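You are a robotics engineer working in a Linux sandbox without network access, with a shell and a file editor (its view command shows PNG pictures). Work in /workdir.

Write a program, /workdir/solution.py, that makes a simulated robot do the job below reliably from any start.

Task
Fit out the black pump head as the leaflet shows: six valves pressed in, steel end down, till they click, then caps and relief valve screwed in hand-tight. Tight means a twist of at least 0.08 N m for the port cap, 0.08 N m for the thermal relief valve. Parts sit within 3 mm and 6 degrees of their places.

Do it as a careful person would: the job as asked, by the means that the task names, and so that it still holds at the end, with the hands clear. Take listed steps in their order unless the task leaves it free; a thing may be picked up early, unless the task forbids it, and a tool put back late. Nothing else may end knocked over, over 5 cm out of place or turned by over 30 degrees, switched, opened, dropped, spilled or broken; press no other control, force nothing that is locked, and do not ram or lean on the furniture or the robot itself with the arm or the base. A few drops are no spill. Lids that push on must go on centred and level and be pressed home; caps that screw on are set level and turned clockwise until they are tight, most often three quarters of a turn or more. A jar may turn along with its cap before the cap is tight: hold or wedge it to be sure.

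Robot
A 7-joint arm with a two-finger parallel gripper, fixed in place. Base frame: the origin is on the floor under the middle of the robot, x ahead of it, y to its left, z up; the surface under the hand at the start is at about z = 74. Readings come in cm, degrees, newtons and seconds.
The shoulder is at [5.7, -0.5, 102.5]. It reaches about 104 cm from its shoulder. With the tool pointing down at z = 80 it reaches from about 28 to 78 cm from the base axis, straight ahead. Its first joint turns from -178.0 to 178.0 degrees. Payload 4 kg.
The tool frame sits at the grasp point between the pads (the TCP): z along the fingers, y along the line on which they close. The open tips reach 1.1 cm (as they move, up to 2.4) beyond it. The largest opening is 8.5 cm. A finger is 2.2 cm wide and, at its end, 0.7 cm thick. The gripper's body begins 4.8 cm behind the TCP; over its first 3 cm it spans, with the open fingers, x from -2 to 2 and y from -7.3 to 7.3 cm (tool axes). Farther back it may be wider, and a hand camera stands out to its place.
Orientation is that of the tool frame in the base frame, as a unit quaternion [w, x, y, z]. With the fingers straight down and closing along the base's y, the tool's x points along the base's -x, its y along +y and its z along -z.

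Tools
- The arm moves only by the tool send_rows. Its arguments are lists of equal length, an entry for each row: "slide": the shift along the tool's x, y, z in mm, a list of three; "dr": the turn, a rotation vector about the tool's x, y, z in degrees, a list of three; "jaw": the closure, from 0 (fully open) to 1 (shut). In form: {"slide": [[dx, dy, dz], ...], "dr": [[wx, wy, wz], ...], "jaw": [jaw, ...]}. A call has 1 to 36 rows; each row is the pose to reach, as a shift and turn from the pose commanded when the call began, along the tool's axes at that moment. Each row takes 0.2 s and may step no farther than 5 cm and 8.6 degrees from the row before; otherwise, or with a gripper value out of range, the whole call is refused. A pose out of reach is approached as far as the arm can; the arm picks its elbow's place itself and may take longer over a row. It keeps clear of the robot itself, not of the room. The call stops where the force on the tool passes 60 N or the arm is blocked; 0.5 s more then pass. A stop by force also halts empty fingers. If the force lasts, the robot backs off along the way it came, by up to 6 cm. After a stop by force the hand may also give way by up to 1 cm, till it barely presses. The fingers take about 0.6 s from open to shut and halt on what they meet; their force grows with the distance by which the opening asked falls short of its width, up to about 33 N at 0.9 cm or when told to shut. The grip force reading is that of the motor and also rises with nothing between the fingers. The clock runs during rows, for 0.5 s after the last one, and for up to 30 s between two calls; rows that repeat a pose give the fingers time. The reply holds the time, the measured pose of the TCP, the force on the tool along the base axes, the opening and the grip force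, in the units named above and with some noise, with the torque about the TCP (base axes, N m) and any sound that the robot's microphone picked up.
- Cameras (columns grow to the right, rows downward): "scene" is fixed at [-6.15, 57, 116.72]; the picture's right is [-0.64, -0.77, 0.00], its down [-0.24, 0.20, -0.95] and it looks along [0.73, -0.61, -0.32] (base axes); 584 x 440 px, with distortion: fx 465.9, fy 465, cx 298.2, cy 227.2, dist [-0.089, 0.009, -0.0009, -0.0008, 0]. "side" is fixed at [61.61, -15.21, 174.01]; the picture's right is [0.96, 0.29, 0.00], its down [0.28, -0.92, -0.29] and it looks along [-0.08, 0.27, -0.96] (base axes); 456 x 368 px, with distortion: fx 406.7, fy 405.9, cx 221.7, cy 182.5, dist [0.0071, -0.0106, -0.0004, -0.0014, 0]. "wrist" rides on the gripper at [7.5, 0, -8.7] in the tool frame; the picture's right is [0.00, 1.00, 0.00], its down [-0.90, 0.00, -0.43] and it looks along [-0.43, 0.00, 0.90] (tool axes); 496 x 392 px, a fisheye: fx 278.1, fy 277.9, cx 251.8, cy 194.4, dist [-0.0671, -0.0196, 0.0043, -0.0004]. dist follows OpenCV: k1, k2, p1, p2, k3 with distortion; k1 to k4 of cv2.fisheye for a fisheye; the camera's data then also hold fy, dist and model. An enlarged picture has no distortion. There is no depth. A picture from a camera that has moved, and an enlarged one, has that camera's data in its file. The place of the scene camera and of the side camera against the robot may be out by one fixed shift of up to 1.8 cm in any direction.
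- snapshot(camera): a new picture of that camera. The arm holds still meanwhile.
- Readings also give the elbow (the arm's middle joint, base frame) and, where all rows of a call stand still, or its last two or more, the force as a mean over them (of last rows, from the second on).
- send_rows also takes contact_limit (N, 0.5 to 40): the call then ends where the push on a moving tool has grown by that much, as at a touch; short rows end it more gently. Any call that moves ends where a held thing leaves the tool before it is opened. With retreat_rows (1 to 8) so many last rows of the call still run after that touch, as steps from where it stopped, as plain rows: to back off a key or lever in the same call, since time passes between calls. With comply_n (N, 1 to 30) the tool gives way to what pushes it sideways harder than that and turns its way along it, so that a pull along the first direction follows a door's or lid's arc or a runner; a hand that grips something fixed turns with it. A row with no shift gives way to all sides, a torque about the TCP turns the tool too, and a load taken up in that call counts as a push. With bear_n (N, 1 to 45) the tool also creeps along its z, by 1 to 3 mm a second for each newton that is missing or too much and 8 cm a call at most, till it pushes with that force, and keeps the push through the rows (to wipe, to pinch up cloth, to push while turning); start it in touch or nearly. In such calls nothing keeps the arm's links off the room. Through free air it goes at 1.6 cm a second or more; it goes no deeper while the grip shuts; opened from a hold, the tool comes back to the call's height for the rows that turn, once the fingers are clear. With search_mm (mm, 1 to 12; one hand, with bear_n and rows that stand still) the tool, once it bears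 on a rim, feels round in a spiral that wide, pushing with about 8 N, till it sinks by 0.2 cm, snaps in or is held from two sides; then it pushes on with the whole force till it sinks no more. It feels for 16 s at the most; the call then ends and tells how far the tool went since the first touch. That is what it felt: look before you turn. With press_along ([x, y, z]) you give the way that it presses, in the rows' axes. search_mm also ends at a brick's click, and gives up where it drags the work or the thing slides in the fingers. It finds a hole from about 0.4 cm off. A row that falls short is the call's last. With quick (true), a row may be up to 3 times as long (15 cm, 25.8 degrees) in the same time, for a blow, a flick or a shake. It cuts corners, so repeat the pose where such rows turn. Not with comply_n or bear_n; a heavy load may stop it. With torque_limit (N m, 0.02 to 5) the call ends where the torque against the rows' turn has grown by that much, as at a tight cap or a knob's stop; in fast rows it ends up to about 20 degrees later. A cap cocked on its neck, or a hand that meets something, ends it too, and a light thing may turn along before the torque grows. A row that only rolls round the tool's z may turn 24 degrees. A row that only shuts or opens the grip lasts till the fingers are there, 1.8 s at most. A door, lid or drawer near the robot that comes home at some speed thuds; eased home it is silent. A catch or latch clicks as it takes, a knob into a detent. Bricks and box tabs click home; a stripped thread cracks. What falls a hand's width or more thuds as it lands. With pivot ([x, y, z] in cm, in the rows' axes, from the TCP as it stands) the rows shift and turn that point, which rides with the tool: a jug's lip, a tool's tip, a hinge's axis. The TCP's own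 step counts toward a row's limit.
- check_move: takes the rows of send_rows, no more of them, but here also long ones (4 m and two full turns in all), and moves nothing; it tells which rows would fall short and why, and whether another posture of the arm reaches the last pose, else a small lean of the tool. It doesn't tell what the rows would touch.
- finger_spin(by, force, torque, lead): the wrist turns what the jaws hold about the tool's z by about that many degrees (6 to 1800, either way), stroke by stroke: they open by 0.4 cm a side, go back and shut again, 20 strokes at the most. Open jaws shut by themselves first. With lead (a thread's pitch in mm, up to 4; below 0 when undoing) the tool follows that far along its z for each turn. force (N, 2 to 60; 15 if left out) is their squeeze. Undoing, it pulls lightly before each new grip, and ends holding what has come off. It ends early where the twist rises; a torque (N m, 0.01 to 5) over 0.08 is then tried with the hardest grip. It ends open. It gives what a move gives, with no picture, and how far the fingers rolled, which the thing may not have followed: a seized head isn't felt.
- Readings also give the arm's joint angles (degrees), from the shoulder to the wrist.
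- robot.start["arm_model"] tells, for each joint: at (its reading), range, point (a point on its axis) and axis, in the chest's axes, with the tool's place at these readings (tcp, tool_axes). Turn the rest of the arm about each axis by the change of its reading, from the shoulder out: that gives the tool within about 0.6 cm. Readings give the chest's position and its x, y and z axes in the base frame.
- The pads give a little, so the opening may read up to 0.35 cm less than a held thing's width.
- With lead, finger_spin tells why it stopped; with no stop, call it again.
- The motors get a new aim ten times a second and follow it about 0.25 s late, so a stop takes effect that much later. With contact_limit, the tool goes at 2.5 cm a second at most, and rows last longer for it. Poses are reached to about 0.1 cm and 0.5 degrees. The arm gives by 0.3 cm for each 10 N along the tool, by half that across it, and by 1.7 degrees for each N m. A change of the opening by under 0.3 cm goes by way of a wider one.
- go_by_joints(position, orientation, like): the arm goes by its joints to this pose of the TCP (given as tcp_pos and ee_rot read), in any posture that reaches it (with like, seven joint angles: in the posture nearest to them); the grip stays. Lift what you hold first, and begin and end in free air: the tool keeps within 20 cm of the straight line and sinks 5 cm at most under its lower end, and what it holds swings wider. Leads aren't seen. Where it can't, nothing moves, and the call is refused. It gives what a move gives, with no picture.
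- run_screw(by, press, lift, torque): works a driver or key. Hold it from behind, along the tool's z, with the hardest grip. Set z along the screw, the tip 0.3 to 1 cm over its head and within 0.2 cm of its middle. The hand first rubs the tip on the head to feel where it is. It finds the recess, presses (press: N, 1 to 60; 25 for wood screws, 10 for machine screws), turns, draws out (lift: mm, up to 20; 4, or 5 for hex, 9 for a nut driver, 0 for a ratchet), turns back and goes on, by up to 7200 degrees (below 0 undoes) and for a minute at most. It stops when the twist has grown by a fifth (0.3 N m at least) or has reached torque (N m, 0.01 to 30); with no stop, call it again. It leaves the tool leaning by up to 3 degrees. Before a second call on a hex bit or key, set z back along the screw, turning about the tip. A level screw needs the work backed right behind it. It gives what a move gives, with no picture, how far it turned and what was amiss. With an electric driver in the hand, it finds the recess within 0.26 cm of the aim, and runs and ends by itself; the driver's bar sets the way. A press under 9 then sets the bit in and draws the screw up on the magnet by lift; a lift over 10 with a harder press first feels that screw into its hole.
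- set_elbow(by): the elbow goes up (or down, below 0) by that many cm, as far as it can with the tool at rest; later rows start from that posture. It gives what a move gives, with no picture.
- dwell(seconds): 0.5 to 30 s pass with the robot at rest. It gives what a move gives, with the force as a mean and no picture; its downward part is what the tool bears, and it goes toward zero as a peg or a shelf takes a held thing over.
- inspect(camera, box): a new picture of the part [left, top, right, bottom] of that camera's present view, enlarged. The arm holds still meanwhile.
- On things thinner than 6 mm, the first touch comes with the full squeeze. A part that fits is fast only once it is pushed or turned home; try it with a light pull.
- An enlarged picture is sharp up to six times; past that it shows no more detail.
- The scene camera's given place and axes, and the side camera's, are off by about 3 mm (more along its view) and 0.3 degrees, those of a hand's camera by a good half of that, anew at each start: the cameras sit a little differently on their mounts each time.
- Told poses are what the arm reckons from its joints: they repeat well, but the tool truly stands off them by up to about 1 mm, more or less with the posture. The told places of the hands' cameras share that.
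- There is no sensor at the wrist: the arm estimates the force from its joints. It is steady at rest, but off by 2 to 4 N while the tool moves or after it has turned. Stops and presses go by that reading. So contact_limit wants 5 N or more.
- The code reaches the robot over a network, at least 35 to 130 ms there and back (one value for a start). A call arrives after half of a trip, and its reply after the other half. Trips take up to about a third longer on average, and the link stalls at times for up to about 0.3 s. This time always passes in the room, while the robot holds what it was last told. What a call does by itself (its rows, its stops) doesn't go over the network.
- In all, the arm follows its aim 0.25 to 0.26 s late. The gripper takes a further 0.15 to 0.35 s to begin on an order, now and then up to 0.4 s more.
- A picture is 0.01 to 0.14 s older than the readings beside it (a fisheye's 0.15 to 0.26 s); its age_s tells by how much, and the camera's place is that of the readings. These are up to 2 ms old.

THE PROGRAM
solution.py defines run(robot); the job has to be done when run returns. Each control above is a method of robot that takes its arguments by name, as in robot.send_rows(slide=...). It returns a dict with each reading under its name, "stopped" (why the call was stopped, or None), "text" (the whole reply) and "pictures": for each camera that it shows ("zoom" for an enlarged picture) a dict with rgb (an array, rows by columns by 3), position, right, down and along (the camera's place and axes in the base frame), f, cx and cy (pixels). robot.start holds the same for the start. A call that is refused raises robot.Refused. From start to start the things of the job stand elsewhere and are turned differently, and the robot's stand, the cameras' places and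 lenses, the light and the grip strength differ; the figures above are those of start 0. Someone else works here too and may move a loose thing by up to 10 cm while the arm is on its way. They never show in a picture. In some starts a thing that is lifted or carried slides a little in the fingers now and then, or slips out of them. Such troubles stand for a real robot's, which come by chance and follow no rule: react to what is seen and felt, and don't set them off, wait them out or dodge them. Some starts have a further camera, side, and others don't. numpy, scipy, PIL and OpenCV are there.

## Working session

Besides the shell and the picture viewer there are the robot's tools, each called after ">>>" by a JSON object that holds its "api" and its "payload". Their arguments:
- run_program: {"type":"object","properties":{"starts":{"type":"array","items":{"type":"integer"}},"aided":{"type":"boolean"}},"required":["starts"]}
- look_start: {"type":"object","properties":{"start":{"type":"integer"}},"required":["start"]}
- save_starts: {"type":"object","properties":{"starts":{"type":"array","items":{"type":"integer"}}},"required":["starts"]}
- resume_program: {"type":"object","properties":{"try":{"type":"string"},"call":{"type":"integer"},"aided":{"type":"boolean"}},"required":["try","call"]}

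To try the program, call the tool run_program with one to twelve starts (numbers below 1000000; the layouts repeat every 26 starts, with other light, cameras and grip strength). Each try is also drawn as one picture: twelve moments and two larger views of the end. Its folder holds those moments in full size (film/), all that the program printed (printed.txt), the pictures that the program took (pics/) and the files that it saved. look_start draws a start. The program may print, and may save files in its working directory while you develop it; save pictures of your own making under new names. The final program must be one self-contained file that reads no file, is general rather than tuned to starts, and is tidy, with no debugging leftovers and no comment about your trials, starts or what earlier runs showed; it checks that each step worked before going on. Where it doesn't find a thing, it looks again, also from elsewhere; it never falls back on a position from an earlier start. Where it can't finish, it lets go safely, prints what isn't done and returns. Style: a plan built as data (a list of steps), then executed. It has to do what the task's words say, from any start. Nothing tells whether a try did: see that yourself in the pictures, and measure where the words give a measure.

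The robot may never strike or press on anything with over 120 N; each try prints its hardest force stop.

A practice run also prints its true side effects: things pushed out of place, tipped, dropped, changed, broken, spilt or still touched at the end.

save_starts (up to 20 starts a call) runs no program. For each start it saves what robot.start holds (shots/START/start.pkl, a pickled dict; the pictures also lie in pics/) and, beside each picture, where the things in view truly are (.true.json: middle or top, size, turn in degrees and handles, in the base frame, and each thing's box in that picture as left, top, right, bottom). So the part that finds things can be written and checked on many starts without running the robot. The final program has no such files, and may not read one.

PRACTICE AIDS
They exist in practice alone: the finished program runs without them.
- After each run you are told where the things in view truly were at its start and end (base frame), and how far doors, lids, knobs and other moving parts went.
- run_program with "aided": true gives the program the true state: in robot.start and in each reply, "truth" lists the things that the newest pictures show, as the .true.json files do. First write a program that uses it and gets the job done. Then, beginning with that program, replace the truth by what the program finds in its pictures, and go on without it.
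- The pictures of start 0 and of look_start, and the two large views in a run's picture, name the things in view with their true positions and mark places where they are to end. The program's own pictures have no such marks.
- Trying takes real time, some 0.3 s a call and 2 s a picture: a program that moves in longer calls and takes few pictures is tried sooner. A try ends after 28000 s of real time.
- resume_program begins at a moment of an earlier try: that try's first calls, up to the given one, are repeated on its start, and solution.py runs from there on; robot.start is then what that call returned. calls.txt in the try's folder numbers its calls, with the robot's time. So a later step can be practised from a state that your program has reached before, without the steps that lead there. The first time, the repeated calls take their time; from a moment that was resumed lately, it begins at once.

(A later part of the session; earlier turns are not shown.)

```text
   held [0.   0.05 3.46] tilt 0 yaw 136.0 [60.5, -24.0, 81.5]
   end err [-0.    0.07 -0.06]
  #184 send_rows t=248.0 p=[60.51, -23.96, 84.96] F=[0.2, 0.2, -1.0] w=3.0 g=0.2 q=[-21, 48, 5, 69, -4, 63, 3]  
  #185 send_rows t=248.8 p=[60.41, -23.99, 88.52] F=[0.7, 0.8, -1.6] w=3.0 g=0.0 q=[-21, 46, 5, 67, -4, 67, 2]  
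   held [ 0.06 -0.02  7.02] tilt 0 yaw 135.0 [60.5, -24.0, 81.5]
  #186 send_rows t=250.9 p=[50.18, -22.21, 90.06] F=[1.0, 1.4, -0.6] w=8.51 g=0.1 q=[-23, 33, 6, 89, -4, 58, 3]

start 9: the program ran to its end; ended at 245 s after 188 calls; force stops 0; side effects: none; picture: runs/008_start9/film.png
truly, at the start (base frame, cm): check valve middle [49.2, -16.6, 75.2], turned -144.0 degrees; check valve middle [50.4, -25.1, 75.2], turned 70.0 degrees; check valve middle [42.9, -24.5, 75.2], turned -167.0 degrees; check valve middle [71.4, -7.4, 75.2], turned 81.0 degrees; check valve middle [53.6, 3.6, 75.2], turned -109.0 degrees; check valve middle [48.6, -3.4, 75.2], turned 153.0 degrees; port cap middle [61.8, -27.9, 75.1], turned -144.0 degrees; port cap middle [73.9, -22.9, 75.1], turned 70.0 degrees; port cap middle [77.1, -9.4, 75.1], turned -11.0 degrees; port cap middle [35.8, -16.7, 75.1], turned 17.0 degrees; port cap middle [68.2, -31.6, 75.1], turned 153.0 degrees; port cap middle [43.0, -29.2, 75.1], turned -94.0 degrees; thermal relief valve middle [53.2, -2.1, 76.1], turned 36.0 degrees; oil seal middle [57.5, -42.1, 74.4], turned 95.0 degrees; ceramic plunger middle [64.2, -41.7, 75.5], turned 95.0 degrees; valve leaflet middle [92.7, -22.4, 87.3], turned -88.0 degrees
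truly, at the end (base frame, cm): check valve middle [61.3, -13.9, 79.7], turned -147.0 degrees; check valve middle [61.3, -18.6, 79.5], turned 80.0 degrees; check valve middle [56.3, -9.4, 79.5], turned -150.0 degrees; check valve middle [61.3, -9.4, 79.5], turned 77.0 degrees; check valve middle [56.3, -14.0, 79.6], turned -132.0 degrees; check valve middle [56.3, -18.6, 79.5], turned 138.0 degrees; port cap middle [61.3, -14.9, 81.0], turned -159.0 degrees; port cap middle [61.3, -18.6, 80.5], turned 70.0 degrees; port cap middle [61.3, -9.4, 80.5], turned -13.0 degrees; port cap middle [56.3, -9.4, 80.5], turned 25.0 degrees; port cap middle [56.6, -15.9, 81.2], turned -179.0 degrees; port cap middle [56.3, -18.6, 80.5], turned -76.0 degrees; thermal relief valve middle [65.5, -14.0, 81.5], turned 25.0 degrees; oil seal middle [57.5, -42.1, 74.4], turned 95.0 degrees; ceramic plunger middle [64.2, -41.7, 75.5], turned 95.0 degrees; plunger nut middle [70.2, -42.1, 74.6], turned 95.0 degrees
 [56.3, -18.7, 82.3]
  #171 send_rows{'contact_limit': 6} t=225.8 p=[56.3, -18.82, 84.85] F=[-0.3, 0.3, -0.1] w=2.68 g=44.9 q=[-14, 42, 13, 84, -11, 55, -17] stopped in row 3: the force on the tool changed by as much as was asked; the commanded pose now lies on the row's line, as far along as the tool got 
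   held [-0.08 -0.06  2.65] tilt 0 yaw -76.0 [56.3, -18.7, 82.2]
   end err [-0.02 -0.06  1.73]
  #172 send_rows t=227.1 p=[56.3, -18.81, 84.85] F=[-0.4, -0.4, -0.7] w=4.03 g=0.0 q=[-13, 42, 13, 84, -11, 56, -17]  
  #173 send_rows t=227.8 p=[56.27, -18.79, 86.51] F=[0.1, -0.6, -2.3] w=4.03 g=0.2 q=[-13, 41, 13, 83, -10, 58, -18]  
   held [-0.11 -0.16  6.01] tilt 0 yaw -76.0 [56.3, -18.6, 80.5]
== relief 6
  #174 send_rows t=230.0 p=[49.15, -1.9, 86.46] F=[1.1, -1.3, -0.8] w=3.25 g=0.0 q=[-1, 29, 2, 105, -1, 46, 1]  
   grasp gap 1.36 yaw -20 lean 0
  #176 send_rows t=231.9 p=[53.08, -2.11, 82.5] F=[0.3, -0.9, -0.1] w=3.25 g=0.0 q=[2, 37, 6, 99, -5, 45, -15]  
   held [ 0.14 -0.07  6.4 ] tilt 0 yaw 36.0 [53.2, -2.1, 76.1]
  #178 send_rows{'contact_limit': 8} t=233.7 p=[53.06, -2.09, 79.44] F=[-0.1, 0.9, 0.6] w=3.25 g=0.0 q=[1, 40, 6, 100, -6, 40, -14]  
  #179 send_rows t=235.3 p=[53.05, -2.09, 79.46] F=[-0.1, 1.0, 1.0] w=1.72 g=44.6 q=[1, 40, 6, 100, -6, 40, -14]  
   held [ 0.16 -0.06  3.26] tilt 1 yaw 36.0 [53.2, -2.1, 76.2]
  #181 send_rows t=236.7 p=[53.09, -2.09, 87.84] F=[-0.5, 1.6, -2.7] w=1.72 g=44.8 q=[2, 32, 7, 96, -5, 52, -16]  
   held [ 0.2  -0.08  3.24] tilt 1 yaw 36.0 [53.3, -2.1, 84.6]
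  #182 send_rows t=239.1 p=[65.27, -14.0, 86.6] F=[-0.7, 1.3, 0.3] w=1.69 g=44.7 q=[-9, 50, 10, 64, -8, 68, -15]  
   held [ 0.12 -0.09  3.3 ] tilt 1 yaw 25.0 [65.4, -14.0, 83.3]
  #184 send_rows{'contact_limit': 6} t=241.3 p=[65.34, -13.93, 84.79] F=[1.1, -0.5, 0.3] w=1.69 g=44.5 q=[-9, 51, 10, 65, -8, 65, -15] stopped in row 7: the force on the tool changed by as much as was asked; the commanded pose now lies on the row's line, as far along as the tool got 
   held [ 0.17 -0.04  3.29] tilt 0 yaw 25.0 [65.5, -14.0, 81.5]
   end err [-0.01  0.14 -0.07]
  #185 send_rows t=242.5 p=[65.27, -14.0, 84.79] F=[0.6, -0.1, -0.3] w=3.07 g=0.0 q=[-9, 50, 10, 65, -8, 65, -14]  
  #186 send_rows t=243.3 p=[65.27, -14.0, 88.53] F=[0.7, 0.5, -0.9] w=3.07 g=0.1 q=[-9, 48, 10, 63, -8, 70, -15]  
   held [ 0.18 -0.11  7.03] tilt 0 yaw 25.0 [65.5, -14.0, 81.5]
  #187 send_rows t=244.9 p=[54.85, -13.15, 90.02] F=[0.8, -0.3, -2.2] w=8.53 g=0.0 q=[-12, 34, 5, 87, -4, 59, 4]

start 10: the program ran to its end; ended at 243 s after 187 calls; force stops 0; side effects: none; picture: runs/008_start10/film.png
truly, at the start (base frame, cm): check valve middle [42.2, -22.4, 75.2], turned -97.0 degrees; check valve middle [55.6, -35.7, 75.2], turned 9.0 degrees; check valve middle [60.8, -36.8, 75.2], turned -126.0 degrees; check valve middle [49.6, -4.9, 75.2], turned 86.0 degrees; check valve middle [42.3, -16.6, 75.2], turned 118.0 degrees; check valve middle [55.4, -4.5, 75.2], turned 52.0 degrees; port cap middle [43.2, -36.8, 75.1], turned -63.0 degrees; port cap middle [49.5, -39.8, 75.1], turned -19.0 degrees; port cap middle [37.0, -38.1, 75.1], turned -62.0 degrees; port cap middle [59.6, -10.7, 75.1], turned -143.0 degrees; port cap middle [38.0, -50.2, 75.1], turned 161.0 degrees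; port cap middle [65.8, -37.9, 75.1], turned -152.0 degrees; thermal relief valve middle [65.3, -12.7, 76.1], turned -71.0 degrees
truly, at the end (base frame, cm): check valve middle [56.3, -24.0, 79.5], turned -91.0 degrees; check valve middle [56.3, -28.6, 79.6], turned 8.0 degrees; check valve middle [56.3, -19.4, 79.5], turned -113.0 degrees; check valve middle [51.3, -19.4, 79.6], turned 74.0 degrees; check valve middle [51.3, -28.6, 79.6], turned 107.0 degrees; check valve middle [51.4, -24.0, 79.6], turned 31.0 degrees; port cap middle [46.4, -41.1, 75.1], turned 136.0 degrees; port cap middle [50.6, -20.0, 81.0], turned -35.0 degrees; port cap middle [38.8, -36.3, 75.3], turned -56.0 degrees; port cap middle [50.9, -24.7, 81.1], turned -178.0 degrees; port cap middle [54.5, -41.5, 75.3], turned -51.0 degrees; port cap middle [54.8, -21.2, 81.1], turned -79.0 degrees; thermal relief valve middle [60.1, -24.6, 81.9], turned -82.0 degrees; oil seal middle [52.5, -52.1, 74.4], turned 95.0 degrees; ceramic plunger middle [59.2, -51.7, 75.5], turned 95.0 degrees; plunger nut middle [65.2, -52.1, 74.6], turned 95.0 degrees
t': 90, 'foot_top_z': [74.0, 76.7]}, {'name': 'port cap', 'centre': [54.8, -21.2, 81.1], 'size': [2.7, 3.1, 2.2], 'yaw': -79.0, 'tilt': 90, 'foot_top_z': [79.8, 82.5]}, {'name': 'thermal relief valve', 'centre': [65.3, -12.7, 76.1], 'size': [2.5, 2.2, 4.3], 'yaw': -71.0, 'tilt': 0, 'foot_top_z': [74.0, 78.3]}, {'name': 'oil seal', 'centre': [52.5, -52.1, 74.4], 'size': [2.4, 2.4, 0.9], 'yaw': 95.0, 'tilt': 0, 'foot_top_z': [74.0, 74.9]}, {'name': 'oil seal', 'centre': [52.5, -57.9, 74.4], 'size': [2.4, 2.4, 0.9], 'yaw': 138.0, 'tilt': 0, 'foot_top_z': [74.0, 74.9]}, {'name': 'ceramic plunger', 'centre': [59.2, -51.7, 75.5], 'size': [1.6, 1.6, 3.0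], 'yaw': 95.0, 'tilt': 0, 'foot_top_z': [74.0, 77.0]}]
== relief 6
  #173 send_rows t=228.9 p=[61.31, -12.05, 86.43] F=[1.9, 1.2, -0.1] w=3.25 g=0.1 q=[-12, 44, 1, 75, -1, 61, 0]  
   grasp gap 2.27 yaw 0 lean 0
  #175 send_rows t=230.4 p=[65.23, -12.99, 82.41] F=[2.1, 0.4, -0.2] w=3.25 g=0.2 q=[-12, 52, 1, 66, -1, 62, 0]  
   held [ 0.05 -0.32  6.31] tilt 0 yaw -71.0 [65.3, -12.7, 76.1]
  #177 send_rows{'contact_limit': 8} t=232.3 p=[65.18, -12.95, 79.41] F=[2.3, -0.5, 0.4] w=3.25 g=0.2 q=[-12, 54, 1, 68, -1, 58, 0]  
  #178 send_rows t=233.9 p=[65.16, -12.95, 79.39] F=[1.9, 0.2, 0.4] w=1.68 g=20.5 q=[-12, 54, 1, 68, -1, 58, 0]  
   held [0.07 0.03 3.19] tilt 1 yaw -71.0 [65.2, -13.0, 76.2]
  #180 send_rows t=235.4 p=[65.21, -12.98, 87.63] F=[2.1, 1.5, -1.3] w=1.68 g=20.8 q=[-12, 49, 2, 63, -1, 69, 0]  
   held [ 0.12 -0.02  3.23] tilt 1 yaw -71.0 [65.3, -13.0, 84.4]
  #181 send_rows t=237.6 p=[60.07, -24.53, 86.57] F=[2.0, -0.3, 0.1] w=1.68 g=19.9 q=[-22, 48, 4, 68, -3, 65, 2]  
   held [0.07 0.03 3.17] tilt 1 yaw -82.0 [60.1, -24.6, 83.4]
  #183 send_rows{'contact_limit': 6} t=239.6 p=[60.09, -24.55, 85.17] F=[-0.9, 0.3, -0.6] w=1.68 g=20.9 q=[-22, 48, 4, 68, -3, 63, 2] stopped in row 6: the force on the tool changed by as much as was asked; the commanded pose now lies on the row's line, as far along as the tool got 
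   held [ 0.14 -0.02  3.17] tilt 1 yaw -82.0 [60.2, -24.6, 82.0]
   end err [-0.13 -0.24  0.38]
  #184 send_rows t=240.9 p=[60.09, -24.56, 85.18] F=[-1.0, 1.6, -0.9] w=2.99 g=0.1 q=[-23, 48, 4, 69, -3, 63, 3]  
  #185 send_rows t=241.7 p=[60.11, -24.55, 88.49] F=[-3.6, 1.6, -1.3] w=2.99 g=0.2 q=[-23, 46, 4, 66, -3, 68, 3]  
   held [0.03 0.06 6.59] tilt 0 yaw -82.0 [60.1, -24.6, 81.9]
  #186 send_rows t=243.3 p=[50.12, -22.35, 89.97] F=[-1.0, -0.3, 0.4] w=8.53 g=0.0 q=[-24, 33, 5, 90, -3, 57, 3]

start 11: the program ran to its end; ended at 251 s after 188 calls; force stops 0; side effects: none; picture: runs/008_start11/film.png
truly, at the start (base frame, cm): check valve middle [39.8, 41.0, 75.2], turned -81.0 degrees; check valve middle [44.3, 33.3, 75.2], turned -29.0 degrees; check valve middle [44.2, 39.3, 75.2], turned -31.0 degrees; check valve middle [58.1, 54.2, 75.2], turned -34.0 degrees; check valve middle [51.7, 52.6, 75.2], turned 90.0 degrees; check valve middle [51.2, 23.7, 75.2], turned 14.0 degrees; port cap middle [57.1, 49.1, 75.1], turned 37.0 degrees; port cap middle [78.9, 21.5, 75.1], turned 53.0 degrees; port cap middle [72.9, 37.2, 75.1], turned -82.0 degrees; port cap middle [40.2, 26.1, 75.1], turned 172.0 degrees; port cap middle [60.6, 12.9, 75.1], turned 53.0 degrees; port cap middle [64.9, 19.4, 75.1], turned -43.0 degrees; thermal relief valve middle [51.3, 41.9, 76.1], turned -50.0 degrees; oil seal middle [77.5, 10.9, 74.4], turned 140.0 degrees
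truly, at the end (base frame, cm): check valve middle [60.3, 33.4, 79.6], turned -94.0 degrees; check valve middle [53.5, 33.2, 79.5], turned -46.0 degrees; check valve middle [56.8, 29.9, 79.6], turned -37.0 degrees; check valve middle [57.1, 36.7, 79.5], turned -45.0 degrees; check valve middle [63.6, 30.2, 79.6], turned 69.0 degrees; check valve middle [60.0, 26.7, 79.5], turned 9.0 degrees; port cap middle [61.9, 34.5, 81.1], turned 70.0 degrees; port cap middle [63.6, 30.2, 80.5], turned 63.0 degrees; port cap middle [57.1, 36.7, 80.5], turned -76.0 degrees; port cap middle [53.5, 33.2, 80.5], turned 165.0 degrees; port cap middle [60.0, 26.7, 80.5], turned 66.0 degrees; port cap middle [57.1, 31.8, 81.2], turned -12.0 degrees; thermal relief valve middle [63.3, 36.4, 81.5], turned -61.0 degrees; oil seal middle [77.5, 10.9, 74.4], turned 140.0 degrees; ceramic plunger middle [82.0, 15.9, 75.5], turned 140.0 degrees; plunger nut middle [86.5, 19.9, 74.6], turned 140.0 degrees
w 66.0 [60.2, 26.7, 82.3]
  #171 send_rows{'contact_limit': 6} t=230.2 p=[60.1, 26.68, 83.54] F=[-0.1, -0.7, 2.5] w=2.69 g=41.9 q=[24, 51, -5, 67, 5, 62, 7] stopped in row 6: the force on the tool changed by as much as was asked; the commanded pose now lies on the row's line, as far along as the tool got ['heard: snap']
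   held [-0.05  0.05  2.84] tilt 0 yaw 66.0 [60.1, 26.6, 80.7]
   end err [-0.09 -0.02  0.22]
  #172 send_rows t=231.6 p=[60.19, 26.6, 83.54] F=[0.4, -0.8, 1.2] w=4.05 g=0.0 q=[24, 51, -5, 67, 5, 62, 7]  
  #173 send_rows t=232.5 p=[60.23, 26.75, 86.58] F=[1.0, 0.0, -0.8] w=4.05 g=0.0 q=[24, 49, -5, 65, 4, 66, 7]  
   held [-0.24 -0.09  6.08] tilt 0 yaw 66.0 [60.0, 26.7, 80.5]
== relief 6
  #174 send_rows t=234.5 p=[48.42, 39.12, 86.6] F=[1.4, 0.2, -0.8] w=3.25 g=0.1 q=[39, 46, -7, 72, 6, 63, -3]  
   grasp gap 1.15 yaw 50 lean 0
  #176 send_rows t=237.3 p=[51.34, 41.81, 82.59] F=[2.3, -1.1, 0.5] w=3.25 g=0.0 q=[35, 55, -18, 63, 16, 65, 41]  
   held [ 0.13 -0.03  6.49] tilt 0 yaw -50.0 [51.3, 41.9, 76.1]
  #178 send_rows{'contact_limit': 8} t=239.2 p=[51.33, 41.8, 79.56] F=[-1.3, -0.3, -1.2] w=3.25 g=0.1 q=[35, 57, -17, 64, 17, 61, 40]  
  #179 send_rows t=240.6 p=[51.33, 41.8, 79.63] F=[-1.3, -0.5, -1.4] w=1.68 g=41.6 q=[35, 57, -17, 64, 17, 61, 40]  
   held [ 0.12 -0.03  3.43] tilt 1 yaw -50.0 [51.3, 41.9, 76.2]
  #181 send_rows t=242.2 p=[51.34, 41.8, 88.01] F=[-0.6, -0.9, -1.5] w=1.68 g=42.0 q=[35, 51, -18, 59, 15, 72, 42]  
   held [ 0.12 -0.03  3.51] tilt 1 yaw -50.0 [51.3, 41.9, 84.5]
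  #182 send_rows t=244.4 p=[63.51, 36.33, 86.86] F=[-0.4, 0.3, -1.0] w=1.68 g=41.7 q=[28, 63, -16, 36, 14, 83, 46]  
   held [0.08 0.   3.46] tilt 1 yaw -61.0 [63.5, 36.4, 83.4]
  #184 send_rows{'contact_limit': 6} t=246.4 p=[63.42, 36.32, 85.24] F=[-0.8, 0.8, -0.7] w=1.68 g=41.9 q=[28, 63, -16, 38, 14, 80, 46] stopped in row 6: the force on the tool changed by as much as was asked; the commanded pose now lies on the row's line, as far along as the tool got 
   held [ 0.1  -0.01  3.44] tilt 1 yaw -61.0 [63.4, 36.4, 81.8]
   end err [-0.01 -0.08  0.21]
  #185 send_rows t=247.7 p=[63.54, 36.37, 85.27] F=[0.0, -0.6, -1.4] w=2.96 g=0.0 q=[28, 63, -15, 39, 14, 79, 45]  
  #186 send_rows t=248.6 p=[63.46, 36.32, 88.54] F=[-0.1, 0.1, 0.8] w=2.96 g=0.1 q=[28, 61, -16, 36, 14, 83, 45]  
   held [ 0.06 -0.21  7.04] tilt 0 yaw -61.0 [63.3, 36.4, 81.5]
  #187 send_rows t=251.0 p=[55.27, 29.78, 90.0] F=[-1.3, 0.9, 1.0] w=8.52 g=0.0 q=[28, 43, -6, 71, 4, 66, -3]

start 12: the program ran to its end; ended at 239 s after 188 calls; force stops 0; side effects: none; picture: runs/008_start12/film.png
truly, at the start (base frame, cm): check valve middle [45.1, -30.0, 75.2], turned 45.0 degrees; check valve middle [34.6, -12.5, 75.2], turned -76.0 degrees; check valve middle [38.6, -15.1, 75.2], turned 57.0 degrees; check valve middle [45.7, -38.7, 75.2], turned -80.0 degrees; check valve middle [70.6, -26.7, 75.2], turned 55.0 degrees; check valve middle [44.5, -22.3, 75.2], turned 95.0 degrees; port cap middle [40.6, -36.7, 75.1], turned 147.0 degrees; port cap middle [52.0, -41.3, 75.1], turned 156.0 degrees; port cap middle [39.1, -21.0, 75.1], turned -155.0 degrees; port cap middle [68.7, -38.3, 75.1], turned -140.0 degrees; port cap middle [69.4, -32.2, 75.1], turned 32.0 degrees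; port cap middle [38.9, -44.9, 75.1], turned 137.0 degrees; thermal relief valve middle [59.4, -10.6, 76.1], turned -165.0 degrees
truly, at the end (base frame, cm): check valve middle [56.3, -24.0, 79.5], turned 56.0 degrees; check valve middle [51.3, -19.4, 79.6], turned -74.0 degrees; check valve middle [51.3, -28.6, 79.5], turned 49.0 degrees; check valve middle [56.3, -28.6, 79.6], turned -69.0 degrees; check valve middle [56.3, -19.4, 79.5], turned 55.0 degrees; check valve middle [42.2, -13.7, 75.2], turned 96.0 degrees; port cap middle [56.3, -24.0, 80.5], turned 168.0 degrees; port cap middle [41.7, -20.1, 75.1], turned 81.0 degrees; port cap middle [51.3, -28.6, 80.5], turned -155.0 degrees; port cap middle [56.3, -19.4, 80.5], turned -133.0 degrees; port cap middle [55.6, -29.2, 81.0], turned 27.0 degrees; port cap middle [51.6, -23.9, 80.6], turned 160.0 degrees; thermal relief valve middle [67.2, -21.4, 75.1], turned 116.0 degrees; oil seal middle [52.5, -52.1, 74.4], turned 95.0 degrees; ceramic plunger middle [59.2, -51.7, 75.5], turned 95.0 degrees; plunger nut middle [65.2, -52.1, 74.6], turned 95.0 degrees
0 yaw -155.0 [51.2, -28.7, 82.3]
  #171 send_rows{'contact_limit': 6} t=220.8 p=[51.29, -28.58, 83.21] F=[2.0, 0.4, -1.0] w=2.69 g=29.9 q=[-32, 43, 1, 85, -2, 52, 29] stopped in row 7: the force on the tool changed by as much as was asked; the commanded pose now lies on the row's line, as far along as the tool got 
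   held [0.   0.03 2.71] tilt 0 yaw -155.0 [51.3, -28.6, 80.5]
   end err [0.1  0.06 0.  ]
  #172 send_rows t=222.2 p=[51.17, -28.64, 83.27] F=[0.9, -0.8, -1.4] w=4.05 g=0.1 q=[-32, 43, 2, 85, -1, 52, 29]  
  #173 send_rows t=223.0 p=[51.13, -28.65, 86.54] F=[1.0, 0.5, -2.5] w=4.05 g=0.1 q=[-32, 40, 2, 83, -1, 57, 29]  
   held [ 0.15 -0.07  6.04] tilt 0 yaw -155.0 [51.3, -28.6, 80.5]
== relief 6
  #174 send_rows t=224.9 p=[55.33, -9.85, 86.46] F=[-0.3, -0.3, -1.5] w=3.24 g=0.0 q=[-9, 37, 4, 90, -2, 53, 2]  
   grasp gap 1.52 yaw 0 lean 0
  #176 send_rows t=226.3 p=[59.3, -10.66, 82.53] F=[-0.7, 0.7, -1.8] w=3.24 g=0.1 q=[-9, 44, 4, 83, -3, 53, 2]  
   held [ 0.1  -0.12  6.43] tilt 0 yaw -165.0 [59.4, -10.6, 76.1]
  #178 send_rows{'contact_limit': 8} t=228.2 p=[59.24, -10.7, 79.48] F=[0.2, 0.6, 1.9] w=3.24 g=0.1 q=[-9, 47, 3, 84, -3, 49, 2]  
  #179 send_rows t=229.7 p=[59.25, -10.69, 79.51] F=[0.4, 0.8, 2.3] w=1.77 g=29.6 q=[-9, 47, 3, 84, -3, 49, 2]  
   held [ 0.15 -0.04  3.31] tilt 2 yaw -165.0 [59.4, -10.7, 76.2]
  #181 send_rows t=231.1 p=[59.3, -10.63, 87.95] F=[0.7, 0.1, 0.7] w=1.77 g=29.8 q=[-9, 40, 4, 80, -2, 60, 2]  
   held [ 0.2  -0.09  3.35] tilt 2 yaw -165.0 [59.5, -10.6, 84.6]
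  #182 send_rows t=233.3 p=[60.12, -24.22, 86.66] F=[0.6, -0.3, 0.8] w=1.77 g=29.8 q=[-21, 47, 7, 68, -5, 65, 4]  
   held [ 0.15 -0.1   3.36] tilt 2 yaw -178.0 [60.3, -24.2, 83.3]
  #184 send_rows{'contact_limit': 6} t=235.2 p=[60.18, -24.19, 85.26] F=[-0.2, 1.0, -0.6] w=1.73 g=29.2 q=[-21, 48, 7, 69, -5, 63, 4] stopped in row 6: the force on the tool changed by as much as was asked; the commanded pose now lies on the row's line, as far along as the tool got 
   held [ 0.11 -0.05  3.26] tilt 2 yaw -178.0 [60.3, -24.2, 82.0]
   end err [-0.06 -0.04  0.35]
  #185 send_rows t=236.4 p=[60.09, -24.21, 85.27] F=[-0.1, 1.1, -0.8] w=2.99 g=0.4 q=[-21, 48, 7, 69, -5, 63, 4]  
  #186 send_rows t=237.2 p=[60.11, -24.24, 88.5] F=[0.0, -0.2, -0.6] w=2.99 g=0.0 q=[-21, 46, 7, 67, -5, 67, 4]  
   held [ 4.07 -5.15 11.48] tilt 121 yaw 96.0 [65.9, -21.2, 77.0]
  #187 send_rows t=238.8 p=[50.05, -22.16, 90.01] F=[1.5, 0.5, -1.6] w=8.51 g=0.2 q=[-22, 33, 8, 90, -5, 58, 4]
```

```bash
cd /workdir; ls -l --time-style=full-iso runs; grep -E "MISSING|MOVED|LOST|HEAD|Error" runs/008*/printed.txt | cut -c1-330
```

```text
total 80
drwxr-xr-x 4 agent agent 4096 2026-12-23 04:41:10.867271376 +0000 003_start0
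drwxr-xr-x 4 agent agent 4096 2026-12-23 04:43:26.955277882 +0000 004_start0
drwxr-xr-x 4 agent agent 4096 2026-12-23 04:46:14.815285907 +0000 005_start0
drwxr-xr-x 4 agent agent 4096 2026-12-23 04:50:31.671298186 +0000 006_start0
drwxr-xr-x 4 agent agent 4096 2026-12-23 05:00:00.439325377 +0000 007_start1
drwxr-xr-x 4 agent agent 4096 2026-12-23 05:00:04.491325571 +0000 007_start2
drwxr-xr-x 4 agent agent 4096 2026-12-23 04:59:59.323325324 +0000 007_start3
drwxr-xr-x 4 agent agent 4096 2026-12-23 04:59:59.539325334 +0000 007_start4
drwxr-xr-x 4 agent agent 4096 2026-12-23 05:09:28.667352542 +0000 008_start1
drwxr-xr-x 4 agent agent 4096 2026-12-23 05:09:03.831351355 +0000 008_start10
drwxr-xr-x 4 agent agent 4096 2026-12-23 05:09:10.235351661 +0000 008_start11
drwxr-xr-x 4 agent agent 4096 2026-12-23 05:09:28.479352533 +0000 008_start12
drwxr-xr-x 4 agent agent 4096 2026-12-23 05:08:31.359349802 +0000 008_start2
drwxr-xr-x 4 agent agent 4096 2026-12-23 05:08:54.787350922 +0000 008_start3
drwxr-xr-x 4 agent agent 4096 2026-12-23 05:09:29.559352584 +0000 008_start4
drwxr-xr-x 4 agent agent 4096 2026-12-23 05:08:59.155351131 +0000 008_start5
drwxr-xr-x 4 agent agent 4096 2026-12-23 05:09:16.471351959 +0000 008_start6
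drwxr-xr-x 4 agent agent 4096 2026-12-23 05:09:26.879352456 +0000 008_start7
drwxr-xr-x 4 agent agent 4096 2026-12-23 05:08:53.027350838 +0000 008_start8
drwxr-xr-x 4 agent agent 4096 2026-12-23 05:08:53.323934252 +0000 008_start9
runs/008_start1/printed.txt:HEAD [62.02966631622837, 28.074376351573232, 315.06912725436695] [0.010874866105847873, 0.0035923989827047432, -0.1763321417253765, -0.0005113791204785713, 0.0007689942829092919, 0.0002659769001153484] 1.0 79.83000000000001
runs/008_start1/printed.txt:   MOVED [54.6 11.5] {'name': 'port cap', 'centre': [54.5, 11.3, 75.1], 'size': [2.7, 3.1, 2.2], 'yaw': -80.0, 'tilt': 0, 'foot_top_z': [74.0, 76.2]}
runs/008_start10/printed.txt:HEAD [53.70599150227104, -24.12685953482272, 270.2778047003769] [-0.05682562848985533, 0.21103807371213318, 0.40185382642056056, 0.00024915643340128296, 0.0016457548470524886, 0.00044064165584275] 1.0 79.83000000000001
runs/008_start10/printed.txt:   LOST
runs/008_start10/printed.txt:   MOVED [ 49.5 -39.8] {'name': 'port cap', 'centre': [49.3, -40.3, 75.1], 'size': [2.7, 3.1, 2.2], 'yaw': -47.0, 'tilt': 0, 'foot_top_z': [74.0, 76.2]}
runs/008_start10/printed.txt:   LOST
runs/008_start11/printed.txt:HEAD [58.672545439884665, 31.7695212770246, 314.93798851346816] [-0.048264437446181606, 0.1074190364198858, -0.006668205663022961, -0.0015812600842049634, -1.7269951331521944e-06, 0.00021012203020020435] 1.0 79.85000000000001
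runs/008_start12/printed.txt:HEAD [53.70950503486208, -24.07107776679184, 269.7678871216587] [-0.01377110642680075, 0.03072553757461144, 0.15389359565474914, 0.004080544367160384, -0.00034316286915846194, -0.00010497195520602698] 1.0 79.82000000000001
runs/008_start12/printed.txt:   LOST
runs/008_start12/printed.txt:   MOVED [ 39.1 -21. ] {'name': 'port cap', 'centre': [38.6, -21.1, 75.1], 'size': [2.7, 3.1, 2.2], 'yaw': -155.0, 'tilt': 0, 'foot_top_z': [74.0, 76.2]}
runs/008_start2/printed.txt:HEAD [46.18806263044322, 37.33140699307049, 45.17145210099999] [0.18086958959496033, 0.09183659113484503, 0.45752600531531273, -0.0012392283953645894, -0.00038914674795757586, -0.00037185021830366774] 1.0 79.85000000000001
runs/008_start2/printed.txt:   LOST
runs/008_start3/printed.txt:HEAD [53.78349589936746, -19.112011237678313, 270.03995209224064] [-0.0769709423188744, -0.1270161115812816, 0.14194464236012136, 0.0017361296122646575, -0.00032223066298707833, -4.791824008719316e-05] 1.0 79.76
runs/008_start3/printed.txt:   LOST
runs/008_start4/printed.txt:HEAD [58.539290124946874, 24.75836367268802, 315.1245513597844] [-0.16154404163624939, 0.12190733900413363, 0.0965303833813404, 0.00012806203030523523, -0.0005742016836299013, -5.246484897379425e-05] 1.0 79.85000000000001
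runs/008_start5/printed.txt:HEAD [58.42158419673115, 24.64267798367019, 315.07247962347566] [0.06853899222001318, -0.05041747400104907, 0.059906791028760537, 0.0002779477199069855, -0.0013324137456626518, -0.00037267129475064873] 1.0 79.80000000000001
runs/008_start6/printed.txt:HEAD [62.04061103979204, 13.854957519530057, 314.9748569221834] [0.05255854163648426, -0.18008420235998326, -0.09488994583505056, -6.936633891774225e-06, -0.0013429837664070304, -0.0006808274861102609] 1.0 79.79
runs/008_start6/printed.txt:   LOST
runs/008_start7/printed.txt:HEAD [53.96317668396604, -23.87510014408392, 269.92265249529277] [0.1686153476087881, 0.08907459884132021, -0.09012594673801883, 0.0008004526906566459, -0.0003874724596448239, -0.0003555325950411843] 1.0 79.86
runs/008_start8/printed.txt:HEAD [53.753295401996475, -24.042897087131376, 269.86752220087243] [0.001738676961410738, 0.038321790586057954, 0.39043031706683257, -0.00044889248490358235, -4.413986081420898e-05, -3.4527278956098735e-06] 1.0 79.85000000000001
runs/008_start8/printed.txt:   LOST
runs/008_start9/printed.txt:HEAD [58.7959114266054, -14.120200345297231, 270.14557280309026] [0.1478471416063808, -0.18498197941013558, -0.3084590520090314, 0.0014230931378112315, -0.0011519923416033698, -0.0006026600250140424] 1.0 79.81
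```

```bash
cd /workdir && ls && cat base.py arm.py plan.py dev.py
```

```text
L.py
an1.py
an2.py
an3.py
arm.py
base.py
dev.py
e1.py
e2.py
e3.py
e4.py
e5.py
e6.py
heads.pkl
lib0.py
mk.sh
mont.py
pics
plan.py
runs
shots
solution.py
start0
t2.py
t3.py
t_head.py
t_lay.py
v
import numpy as np
import cv2
from scipy.ndimage import gaussian_filter1d, map_coordinates, maximum_filter
from scipy.optimize import least_squares
from scipy.spatial.transform import Rotation

UP = np.array([0.0, 0.0, 1.0])
BENCH_Z = 74.0
RIM = 5.6
PORTS = np.array([[-4.6, 2.5], [0, 2.5], [4.6, 2.5], [-4.6, -2.5], [0, -2.5], [4.6, -2.5], [0, 6.7]])
RING_OUTER = np.array([1.731] * 6 + [1.265])
RING_INNER = np.array([1.385] * 6 + [0.805])


def turn(axis, degrees):
    return Rotation.from_rotvec(np.radians(degrees) * np.asarray(axis, float)).as_matrix()


def heading(degrees):
    a = np.radians(degrees)
    return np.stack([np.cos(a), np.sin(a)], -1)


def wrap(degrees, period=360.0):
    return (degrees + period / 2) % period - period / 2


def at_height(xy, z):
    xy = np.asarray(xy, float)
    return np.concatenate([xy, np.full(xy.shape[:-1] + (1,), float(z))], -1)


def hand_down(yaw, lean=0.0):
    """Fingers down, the camera toward `yaw`, the tips leaning that way by `lean`."""
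    return turn(UP, yaw) @ turn([0, 1, 0], -lean) @ np.diag([1.0, -1.0, -1.0])


class View:
    """A picture with its camera."""

    def __init__(self, picture, mount=np.zeros(6)):
        self.picture = picture
        self.rgb = picture['rgb']
        told = np.array([picture['right'], picture['down'], picture['along']], float).T
        self.axes = told @ Rotation.from_rotvec(mount[3:]).as_matrix()
        self.eye = np.asarray(picture['position'], float) + told @ mount[:3]

    def project(self, points):
        p = self.picture
        c = (np.asarray(points, float) - self.eye) @ self.axes
        if p.get('model') == 'fisheye':
            r = np.hypot(c[..., 0], c[..., 1]) + 1e-9
            t = np.minimum(np.arctan2(r, c[..., 2]), 1.45)
            scale = t * np.polyval([*p['dist'][::-1], 1.0], t * t) / r
        else:
            scale = 1 / np.maximum(c[..., 2], 1e-3)
        return np.stack([p['cx'] + p['f'] * c[..., 0] * scale,
                         p['cy'] + p.get('fy', p['f']) * c[..., 1] * scale], -1)

    def rays(self, pixels):
        p = self.picture
        x, y = (pixels[..., 0] - p['cx']) / p['f'], (pixels[..., 1] - p['cy']) / p['f']
        return np.stack([x, y, np.ones_like(x)], -1) @ self.axes.T

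    def on_plane(self, pixels, z):
        rays = self.rays(pixels)
        return (self.eye + rays * ((z - self.eye[2]) / rays[..., 2:]))[..., :2]

    def sample(self, points):
        uv = self.project(points).astype(np.float32)
        flat = uv.reshape(-1, uv.shape[-2], 2)
        out = cv2.remap(self.rgb.astype(np.float32), flat, None, cv2.INTER_LINEAR, borderMode=cv2.BORDER_REPLICATE)
        return out.reshape(uv.shape[:-1] + (3,))

    def sees(self, points):
        uv = self.project(points)
        h, w = self.rgb.shape[:2]
        c = (np.asarray(points, float) - self.eye) @ self.axes
        return ((uv > 1).all(-1) & (uv[..., 0] < w - 2) & (uv[..., 1] < h - 2)
                & (c[..., 2] > 0.5 * np.linalg.norm(c, axis=-1)))


def grid(centre, half, step):
    u = np.arange(-round(half / step), round(half / step) + 1) * step
    return np.stack(np.meshgrid(centre[0] + u, centre[1] + u), -1)


def port_places(head):
    c, s = heading(head[2])
    return head[:2] + PORTS @ np.array([[c, s], [-s, c]])


def head_pattern(yaw, step):
    """Weights for bright rings on a black body, and for that body alone."""
    d = np.linalg.norm(grid((0, 0), 8.6, step)[..., None, :] - port_places(np.array([0, 0, yaw])), axis=-1)
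    ring = ((d > RING_INNER) & (d < RING_OUTER)).any(-1)
    gap = (d - RING_OUTER).min(-1)
    body = (gap > 0.1) & (gap < 0.42)
    return (ring / ring.sum() - body / body.sum()).astype(np.float32), (body / body.sum()).astype(np.float32)


def spot_head(view, centre, half, heights, yaws, step):
    """The best match of the seven port rings: (score, [x, y, yaw], rim height)."""
    xy = grid(centre, half, step)
    patterns = [head_pattern(yaw, step) for yaw in yaws]
    best = (-1.0, None, None)
    for z in heights:
        points = at_height(xy, z)
        seen = view.sees(points)
        light = np.log(view.sample(points).max(-1) + 12)
        typical = np.percentile(light[seen], 75)
        light[~seen] = typical
        ridge = cv2.morphologyEx(light, cv2.MORPH_TOPHAT, np.ones((2 * round(0.4 / step) + 1,) * 2)).clip(0, 0.4)
        dark = np.clip(typical - light, 0, 0.7)
        for yaw, (rings, body) in zip(yaws, patterns):
            score = cv2.filter2D(ridge, -1, rings) * cv2.filter2D(dark, -1, body) / 0.28
            i = np.unravel_index(score.argmax(), score.shape)
            if score[i] > best[0]:
                best = (float(score[i]), np.array([*xy[i], yaw]), z)
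    return best


def circle_edges(view, centre, z, radius, reach, sign, count=72):
    """Pixels of the strongest radial step near a level circle, with their contrast."""
    radii = radius + np.linspace(-reach, reach, 41)
    points = at_height(centre + radii[:, None, None] * heading(np.arange(count) * 360 / count), z)
    light = np.log(view.sample(points).mean(-1) + 10)
    slope = sign * gaussian_filter1d(light, 0.025 / (radii[1] - radii[0]), axis=0, order=1, mode='nearest')
    best, each = slope.argmax(0), np.arange(count)
    good = (best > 0) & (best < 40) & view.sees(points[20])
    return view.project(points[best, each])[good]


def ring_edges(view, head, z):
    """Edge pixels of each port ring, starting from a rough pose of the head."""
    _, head, z = spot_head(view, head[:2], 12, z + np.arange(-1.2, 1.3, 0.3), head[2] + np.arange(-3, 3.1, 1.5), 0.1)
    return [circle_edges(view, c, z, r, 0.22, -1) for c, r in zip(port_places(head), RING_OUTER)]


def fit_head(views, edges, head, z):
    """The head's pose and the camera's error on its mount, with the share of edges that agree."""
    def misfit(x):
        out = []
        for view, rings in zip(views, edges):
            view = View(view.picture, x[3:])
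            out += [np.linalg.norm(view.on_plane(pixels, z) - c, axis=1) - r
                    for pixels, c, r in zip(rings, port_places(x[:3]), RING_OUTER)]
        return np.concatenate(out)

    spread = np.array([0.2, 0.2, 0.5, 0.003, 0.003, 0.003])
    x = least_squares(lambda x: np.r_[misfit(x) / 0.03, 3 * x[3:] / spread], np.r_[head, np.zeros(6)],
                      loss='soft_l1', x_scale='jac').x
    return x[:3], x[3:], np.sum(np.abs(misfit(x)) < 0.06) / (72 * 7 * len(views))


class Arm:
    """Moves by poses (position, yaw, lean) and takes pictures with the hand's camera."""

    def __init__(self, robot):
        self.robot = robot
        self.mount = np.zeros(6)
        self.jaw = 1 - robot.start['gripper_width'] / 8.5
        self.jaw = float(np.clip(self.jaw, 0, 1))
        self.axis = np.array(robot.start['arm_model']['point'][0][:2])
        self.note(robot.start)
        self.sync()
        self.lens = robot.start['pictures']['wrist']
        start = View(self.lens)
        self.eye_in_hand = self.rot.T @ (start.eye - self.pos)
        self.axes_in_hand = self.rot.T @ start.axes

    def note(self, reply):
        self.reply = reply
        self.at = np.array(reply['tcp_pos'])
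        self.turned = Rotation.from_quat(np.roll(reply['ee_rot'], -1)).as_matrix()
        self.width = reply['gripper_width']
        return reply

    def sync(self):
        """Take the measured pose as the commanded one."""
        self.pos, self.rot = self.at.copy(), self.turned.copy()
        q = self.reply['joint angles']
        rough = q[0] - q[2] * np.cos(np.radians(q[1])) - q[4] * np.cos(np.radians(q[1] + q[3])) + q[6]
        self.yaw = rough + wrap(np.degrees(np.arctan2(self.rot[0, 1], -self.rot[1, 1])) - rough)
        self.lean = np.degrees(np.arctan2(self.rot[:2, 2] @ heading(self.yaw), -self.rot[2, 2]))

    def bearing(self, xy):
        return np.degrees(np.arctan2(xy[1] - self.axis[1], xy[0] - self.axis[0]))

    def reset(self, pos, yaw, lean=0.0):
        """Go by the joints into the elbow-up posture."""
        rot, bearing = hand_down(yaw, lean), self.bearing(pos)
        self.note(self.robot.go_by_joints(
            position=[float(v) for v in pos],
            orientation=np.roll(Rotation.from_matrix(rot).as_quat(), 1).tolist(),
            like=[float(v) for v in (bearing, 40, 0, 70, 0, 70, yaw - bearing)]))
        self.pos, self.rot, self.yaw, self.lean = np.array(pos, float), rot, yaw, lean
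        if self.reply['stopped']:
            self.sync()

    def follow(self, path, width=None, step=4.0, rest=0, **options):
        """Run through poses in straight legs; True unless the move was stopped."""
        if width is not None:
            self.jaw = float(np.clip(1 - width / 8.5, 0, 1))
        poses, last = [], np.r_[self.pos, self.yaw, self.lean]
        for pose in path:
            pose = np.r_[pose]
            n = int(max(1, np.ceil(np.linalg.norm(pose[:3] - last[:3]) / step),
                        np.ceil(np.linalg.norm(pose[3:] - last[3:]) / 7.5)))
            poses += list(np.linspace(last, pose, n + 1)[1:])
            last = pose
        poses += [last] * rest
        for part in np.array_split(poses, -(-len(poses) // 23)):
            turns = [self.rot.T @ hand_down(*p[3:]) for p in part]
            self.note(self.robot.send_rows(
                slide=(10 * (part[:, :3] - self.pos) @ self.rot).tolist(),
                dr=Rotation.from_matrix(turns).as_rotvec(degrees=True).tolist(),
                jaw=[self.jaw] * len(part), **options))
            self.pos, (self.yaw, self.lean) = part[-1, :3], part[-1, 3:]
            self.rot = hand_down(self.yaw, self.lean)
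            if self.reply['stopped']:
                self.sync()
                return False
        return True

    def move(self, pos=None, yaw=None, lean=None, **options):
        return self.follow([(*(self.pos if pos is None else pos), self.yaw if yaw is None else yaw,
                             self.lean if lean is None else lean)], **options)

    def snapshot(self):
        return View(self.robot.snapshot(camera='wrist')['pictures']['wrist'], self.mount)

    def zoom(self, centre, half):
        """An enlarged picture of the ball of radius `half` about `centre`."""
        axes = self.turned @ self.axes_in_hand
        now = View(dict(self.lens, position=self.at + self.turned @ self.eye_in_hand,
                        right=axes[:, 0], down=axes[:, 1], along=axes[:, 2]))
        middle = now.project(centre)
        size = max(32.0, self.lens['f'] * np.arctan(half / np.linalg.norm(centre - now.eye)))
        limit = np.array(now.rgb.shape[1::-1]) - 1
        middle = np.clip(middle, size, limit - size)
        box = np.r_[np.maximum(middle - size, 0), np.minimum(middle + size, limit)]
        return View(self.robot.inspect(camera='wrist', box=[int(v) for v in box])['pictures']['zoom'], self.mount)


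TIP = 2.35
ARM_SPAN, WRIST = 71.3, 30.95


def hand_points(width):
    """Points on the outline of the hand, in the tool's frame."""
    h = width / 2
    rows = [(1.1, h, TIP), (1.1, h + 0.7, TIP), (0.7, h + 1.35, 1.85), (1.1, h + 0.7, 0.5), (0.7, h + 1.4, 0.0),
            (1.4, h + 1.9, -1.4), (1.4, h + 3.3, -1.9), (1.6, h + 4.0, -4.0), (2.0, 7.0, -7.0), (2.0, 2.0, -4.8)]
    points = [(i * x, j * y, z) for x, y, z in rows for i in (-1, -0.5, 0, 0.5, 1) for j in (-1, 1)]
    points += [(x, y, z) for x, z in ((-5.4, -7.5), (-3.7, -9.5), (6.5, -9.4), (9.0, -8.3), (9.8, -10.5), (7.7, -13.5))
               for y in (-1.7, 0, 1.7)]
    return np.array(points)


def block_gap(sideways, above):
    """Distance to an upright block, from the distances to its side and its top."""
    return np.where((sideways > 0) & (above > 0), np.hypot(sideways, above), np.maximum(sideways, above))


def head_gap(points, head, bench):
    c, s = heading(head[2])
    local = (points[..., :2] - head[:2]) @ np.array([[c, -s], [s, c]])
    blocks = (((0, 0), (6.9, 4.8), 7.3), ((0, 6.0), (1.7, 2.4), 5.7), ((0, 0), (9.2, 1.5), 3.8),
              ((0, 0), (6.0, 5.4), 2.6), ((0, 1.7), (8.8, 7.3), 1.0))
    return np.min([block_gap((np.abs(local - centre) - half).max(-1), points[..., 2] - bench - top)
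                   for centre, half, top in blocks], 0)


import pickle, time
class Spy:
    """Logs every call."""
    def __init__(s, robot):
        s._r = robot; s.start = robot.start; s.Refused = robot.Refused; s.truth = robot.start.get('truth'); s.n = 0; s.pics = []; s.last = robot.start; s.tag = ''
    def __getattr__(s, name):
        f = getattr(s._r, name)
        def call(**k):
            r = f(**k); s.n += 1
            if r.get('truth') is not None and r.get('pictures'): s.truth = r['truth']
            if 'tcp_pos' in r:
                s.last = r
                extra = [l for l in r['text'].split('\n') if not l.startswith(('t:', 'tcp_pos', 'ee_rot', 'force:', 'wrist_t', 'gripper_w', 'grip_f', 'elbow', 'chest', 'joint', 'mean force', 'stopped'))]
                o = {a: b for a, b in k.items() if a not in ('slide', 'dr', 'jaw', 'position', 'orientation', 'like')}
                print(f"  #{s.n} {name}{o or ''} t={r['t']} p={r['tcp_pos']} F={r['force']} w={r['gripper_width']} g={r['grip_force']} q={[round(x) for x in r['joint angles']]}", r['stopped'] or '', extra or '')
            for c, p in (r.get('pictures') or {}).items():
                s.pics.append(dict(n=s.n, tag=s.tag, cam=k.get('camera'), pic=p, truth=r.get('truth'), tcp=s.last['tcp_pos'], rot=s.last['ee_rot'], width=s.last['gripper_width']))
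            return r
        return call
    def save(s):
        pickle.dump(s.pics, open('pics.pkl', 'wb'))
```

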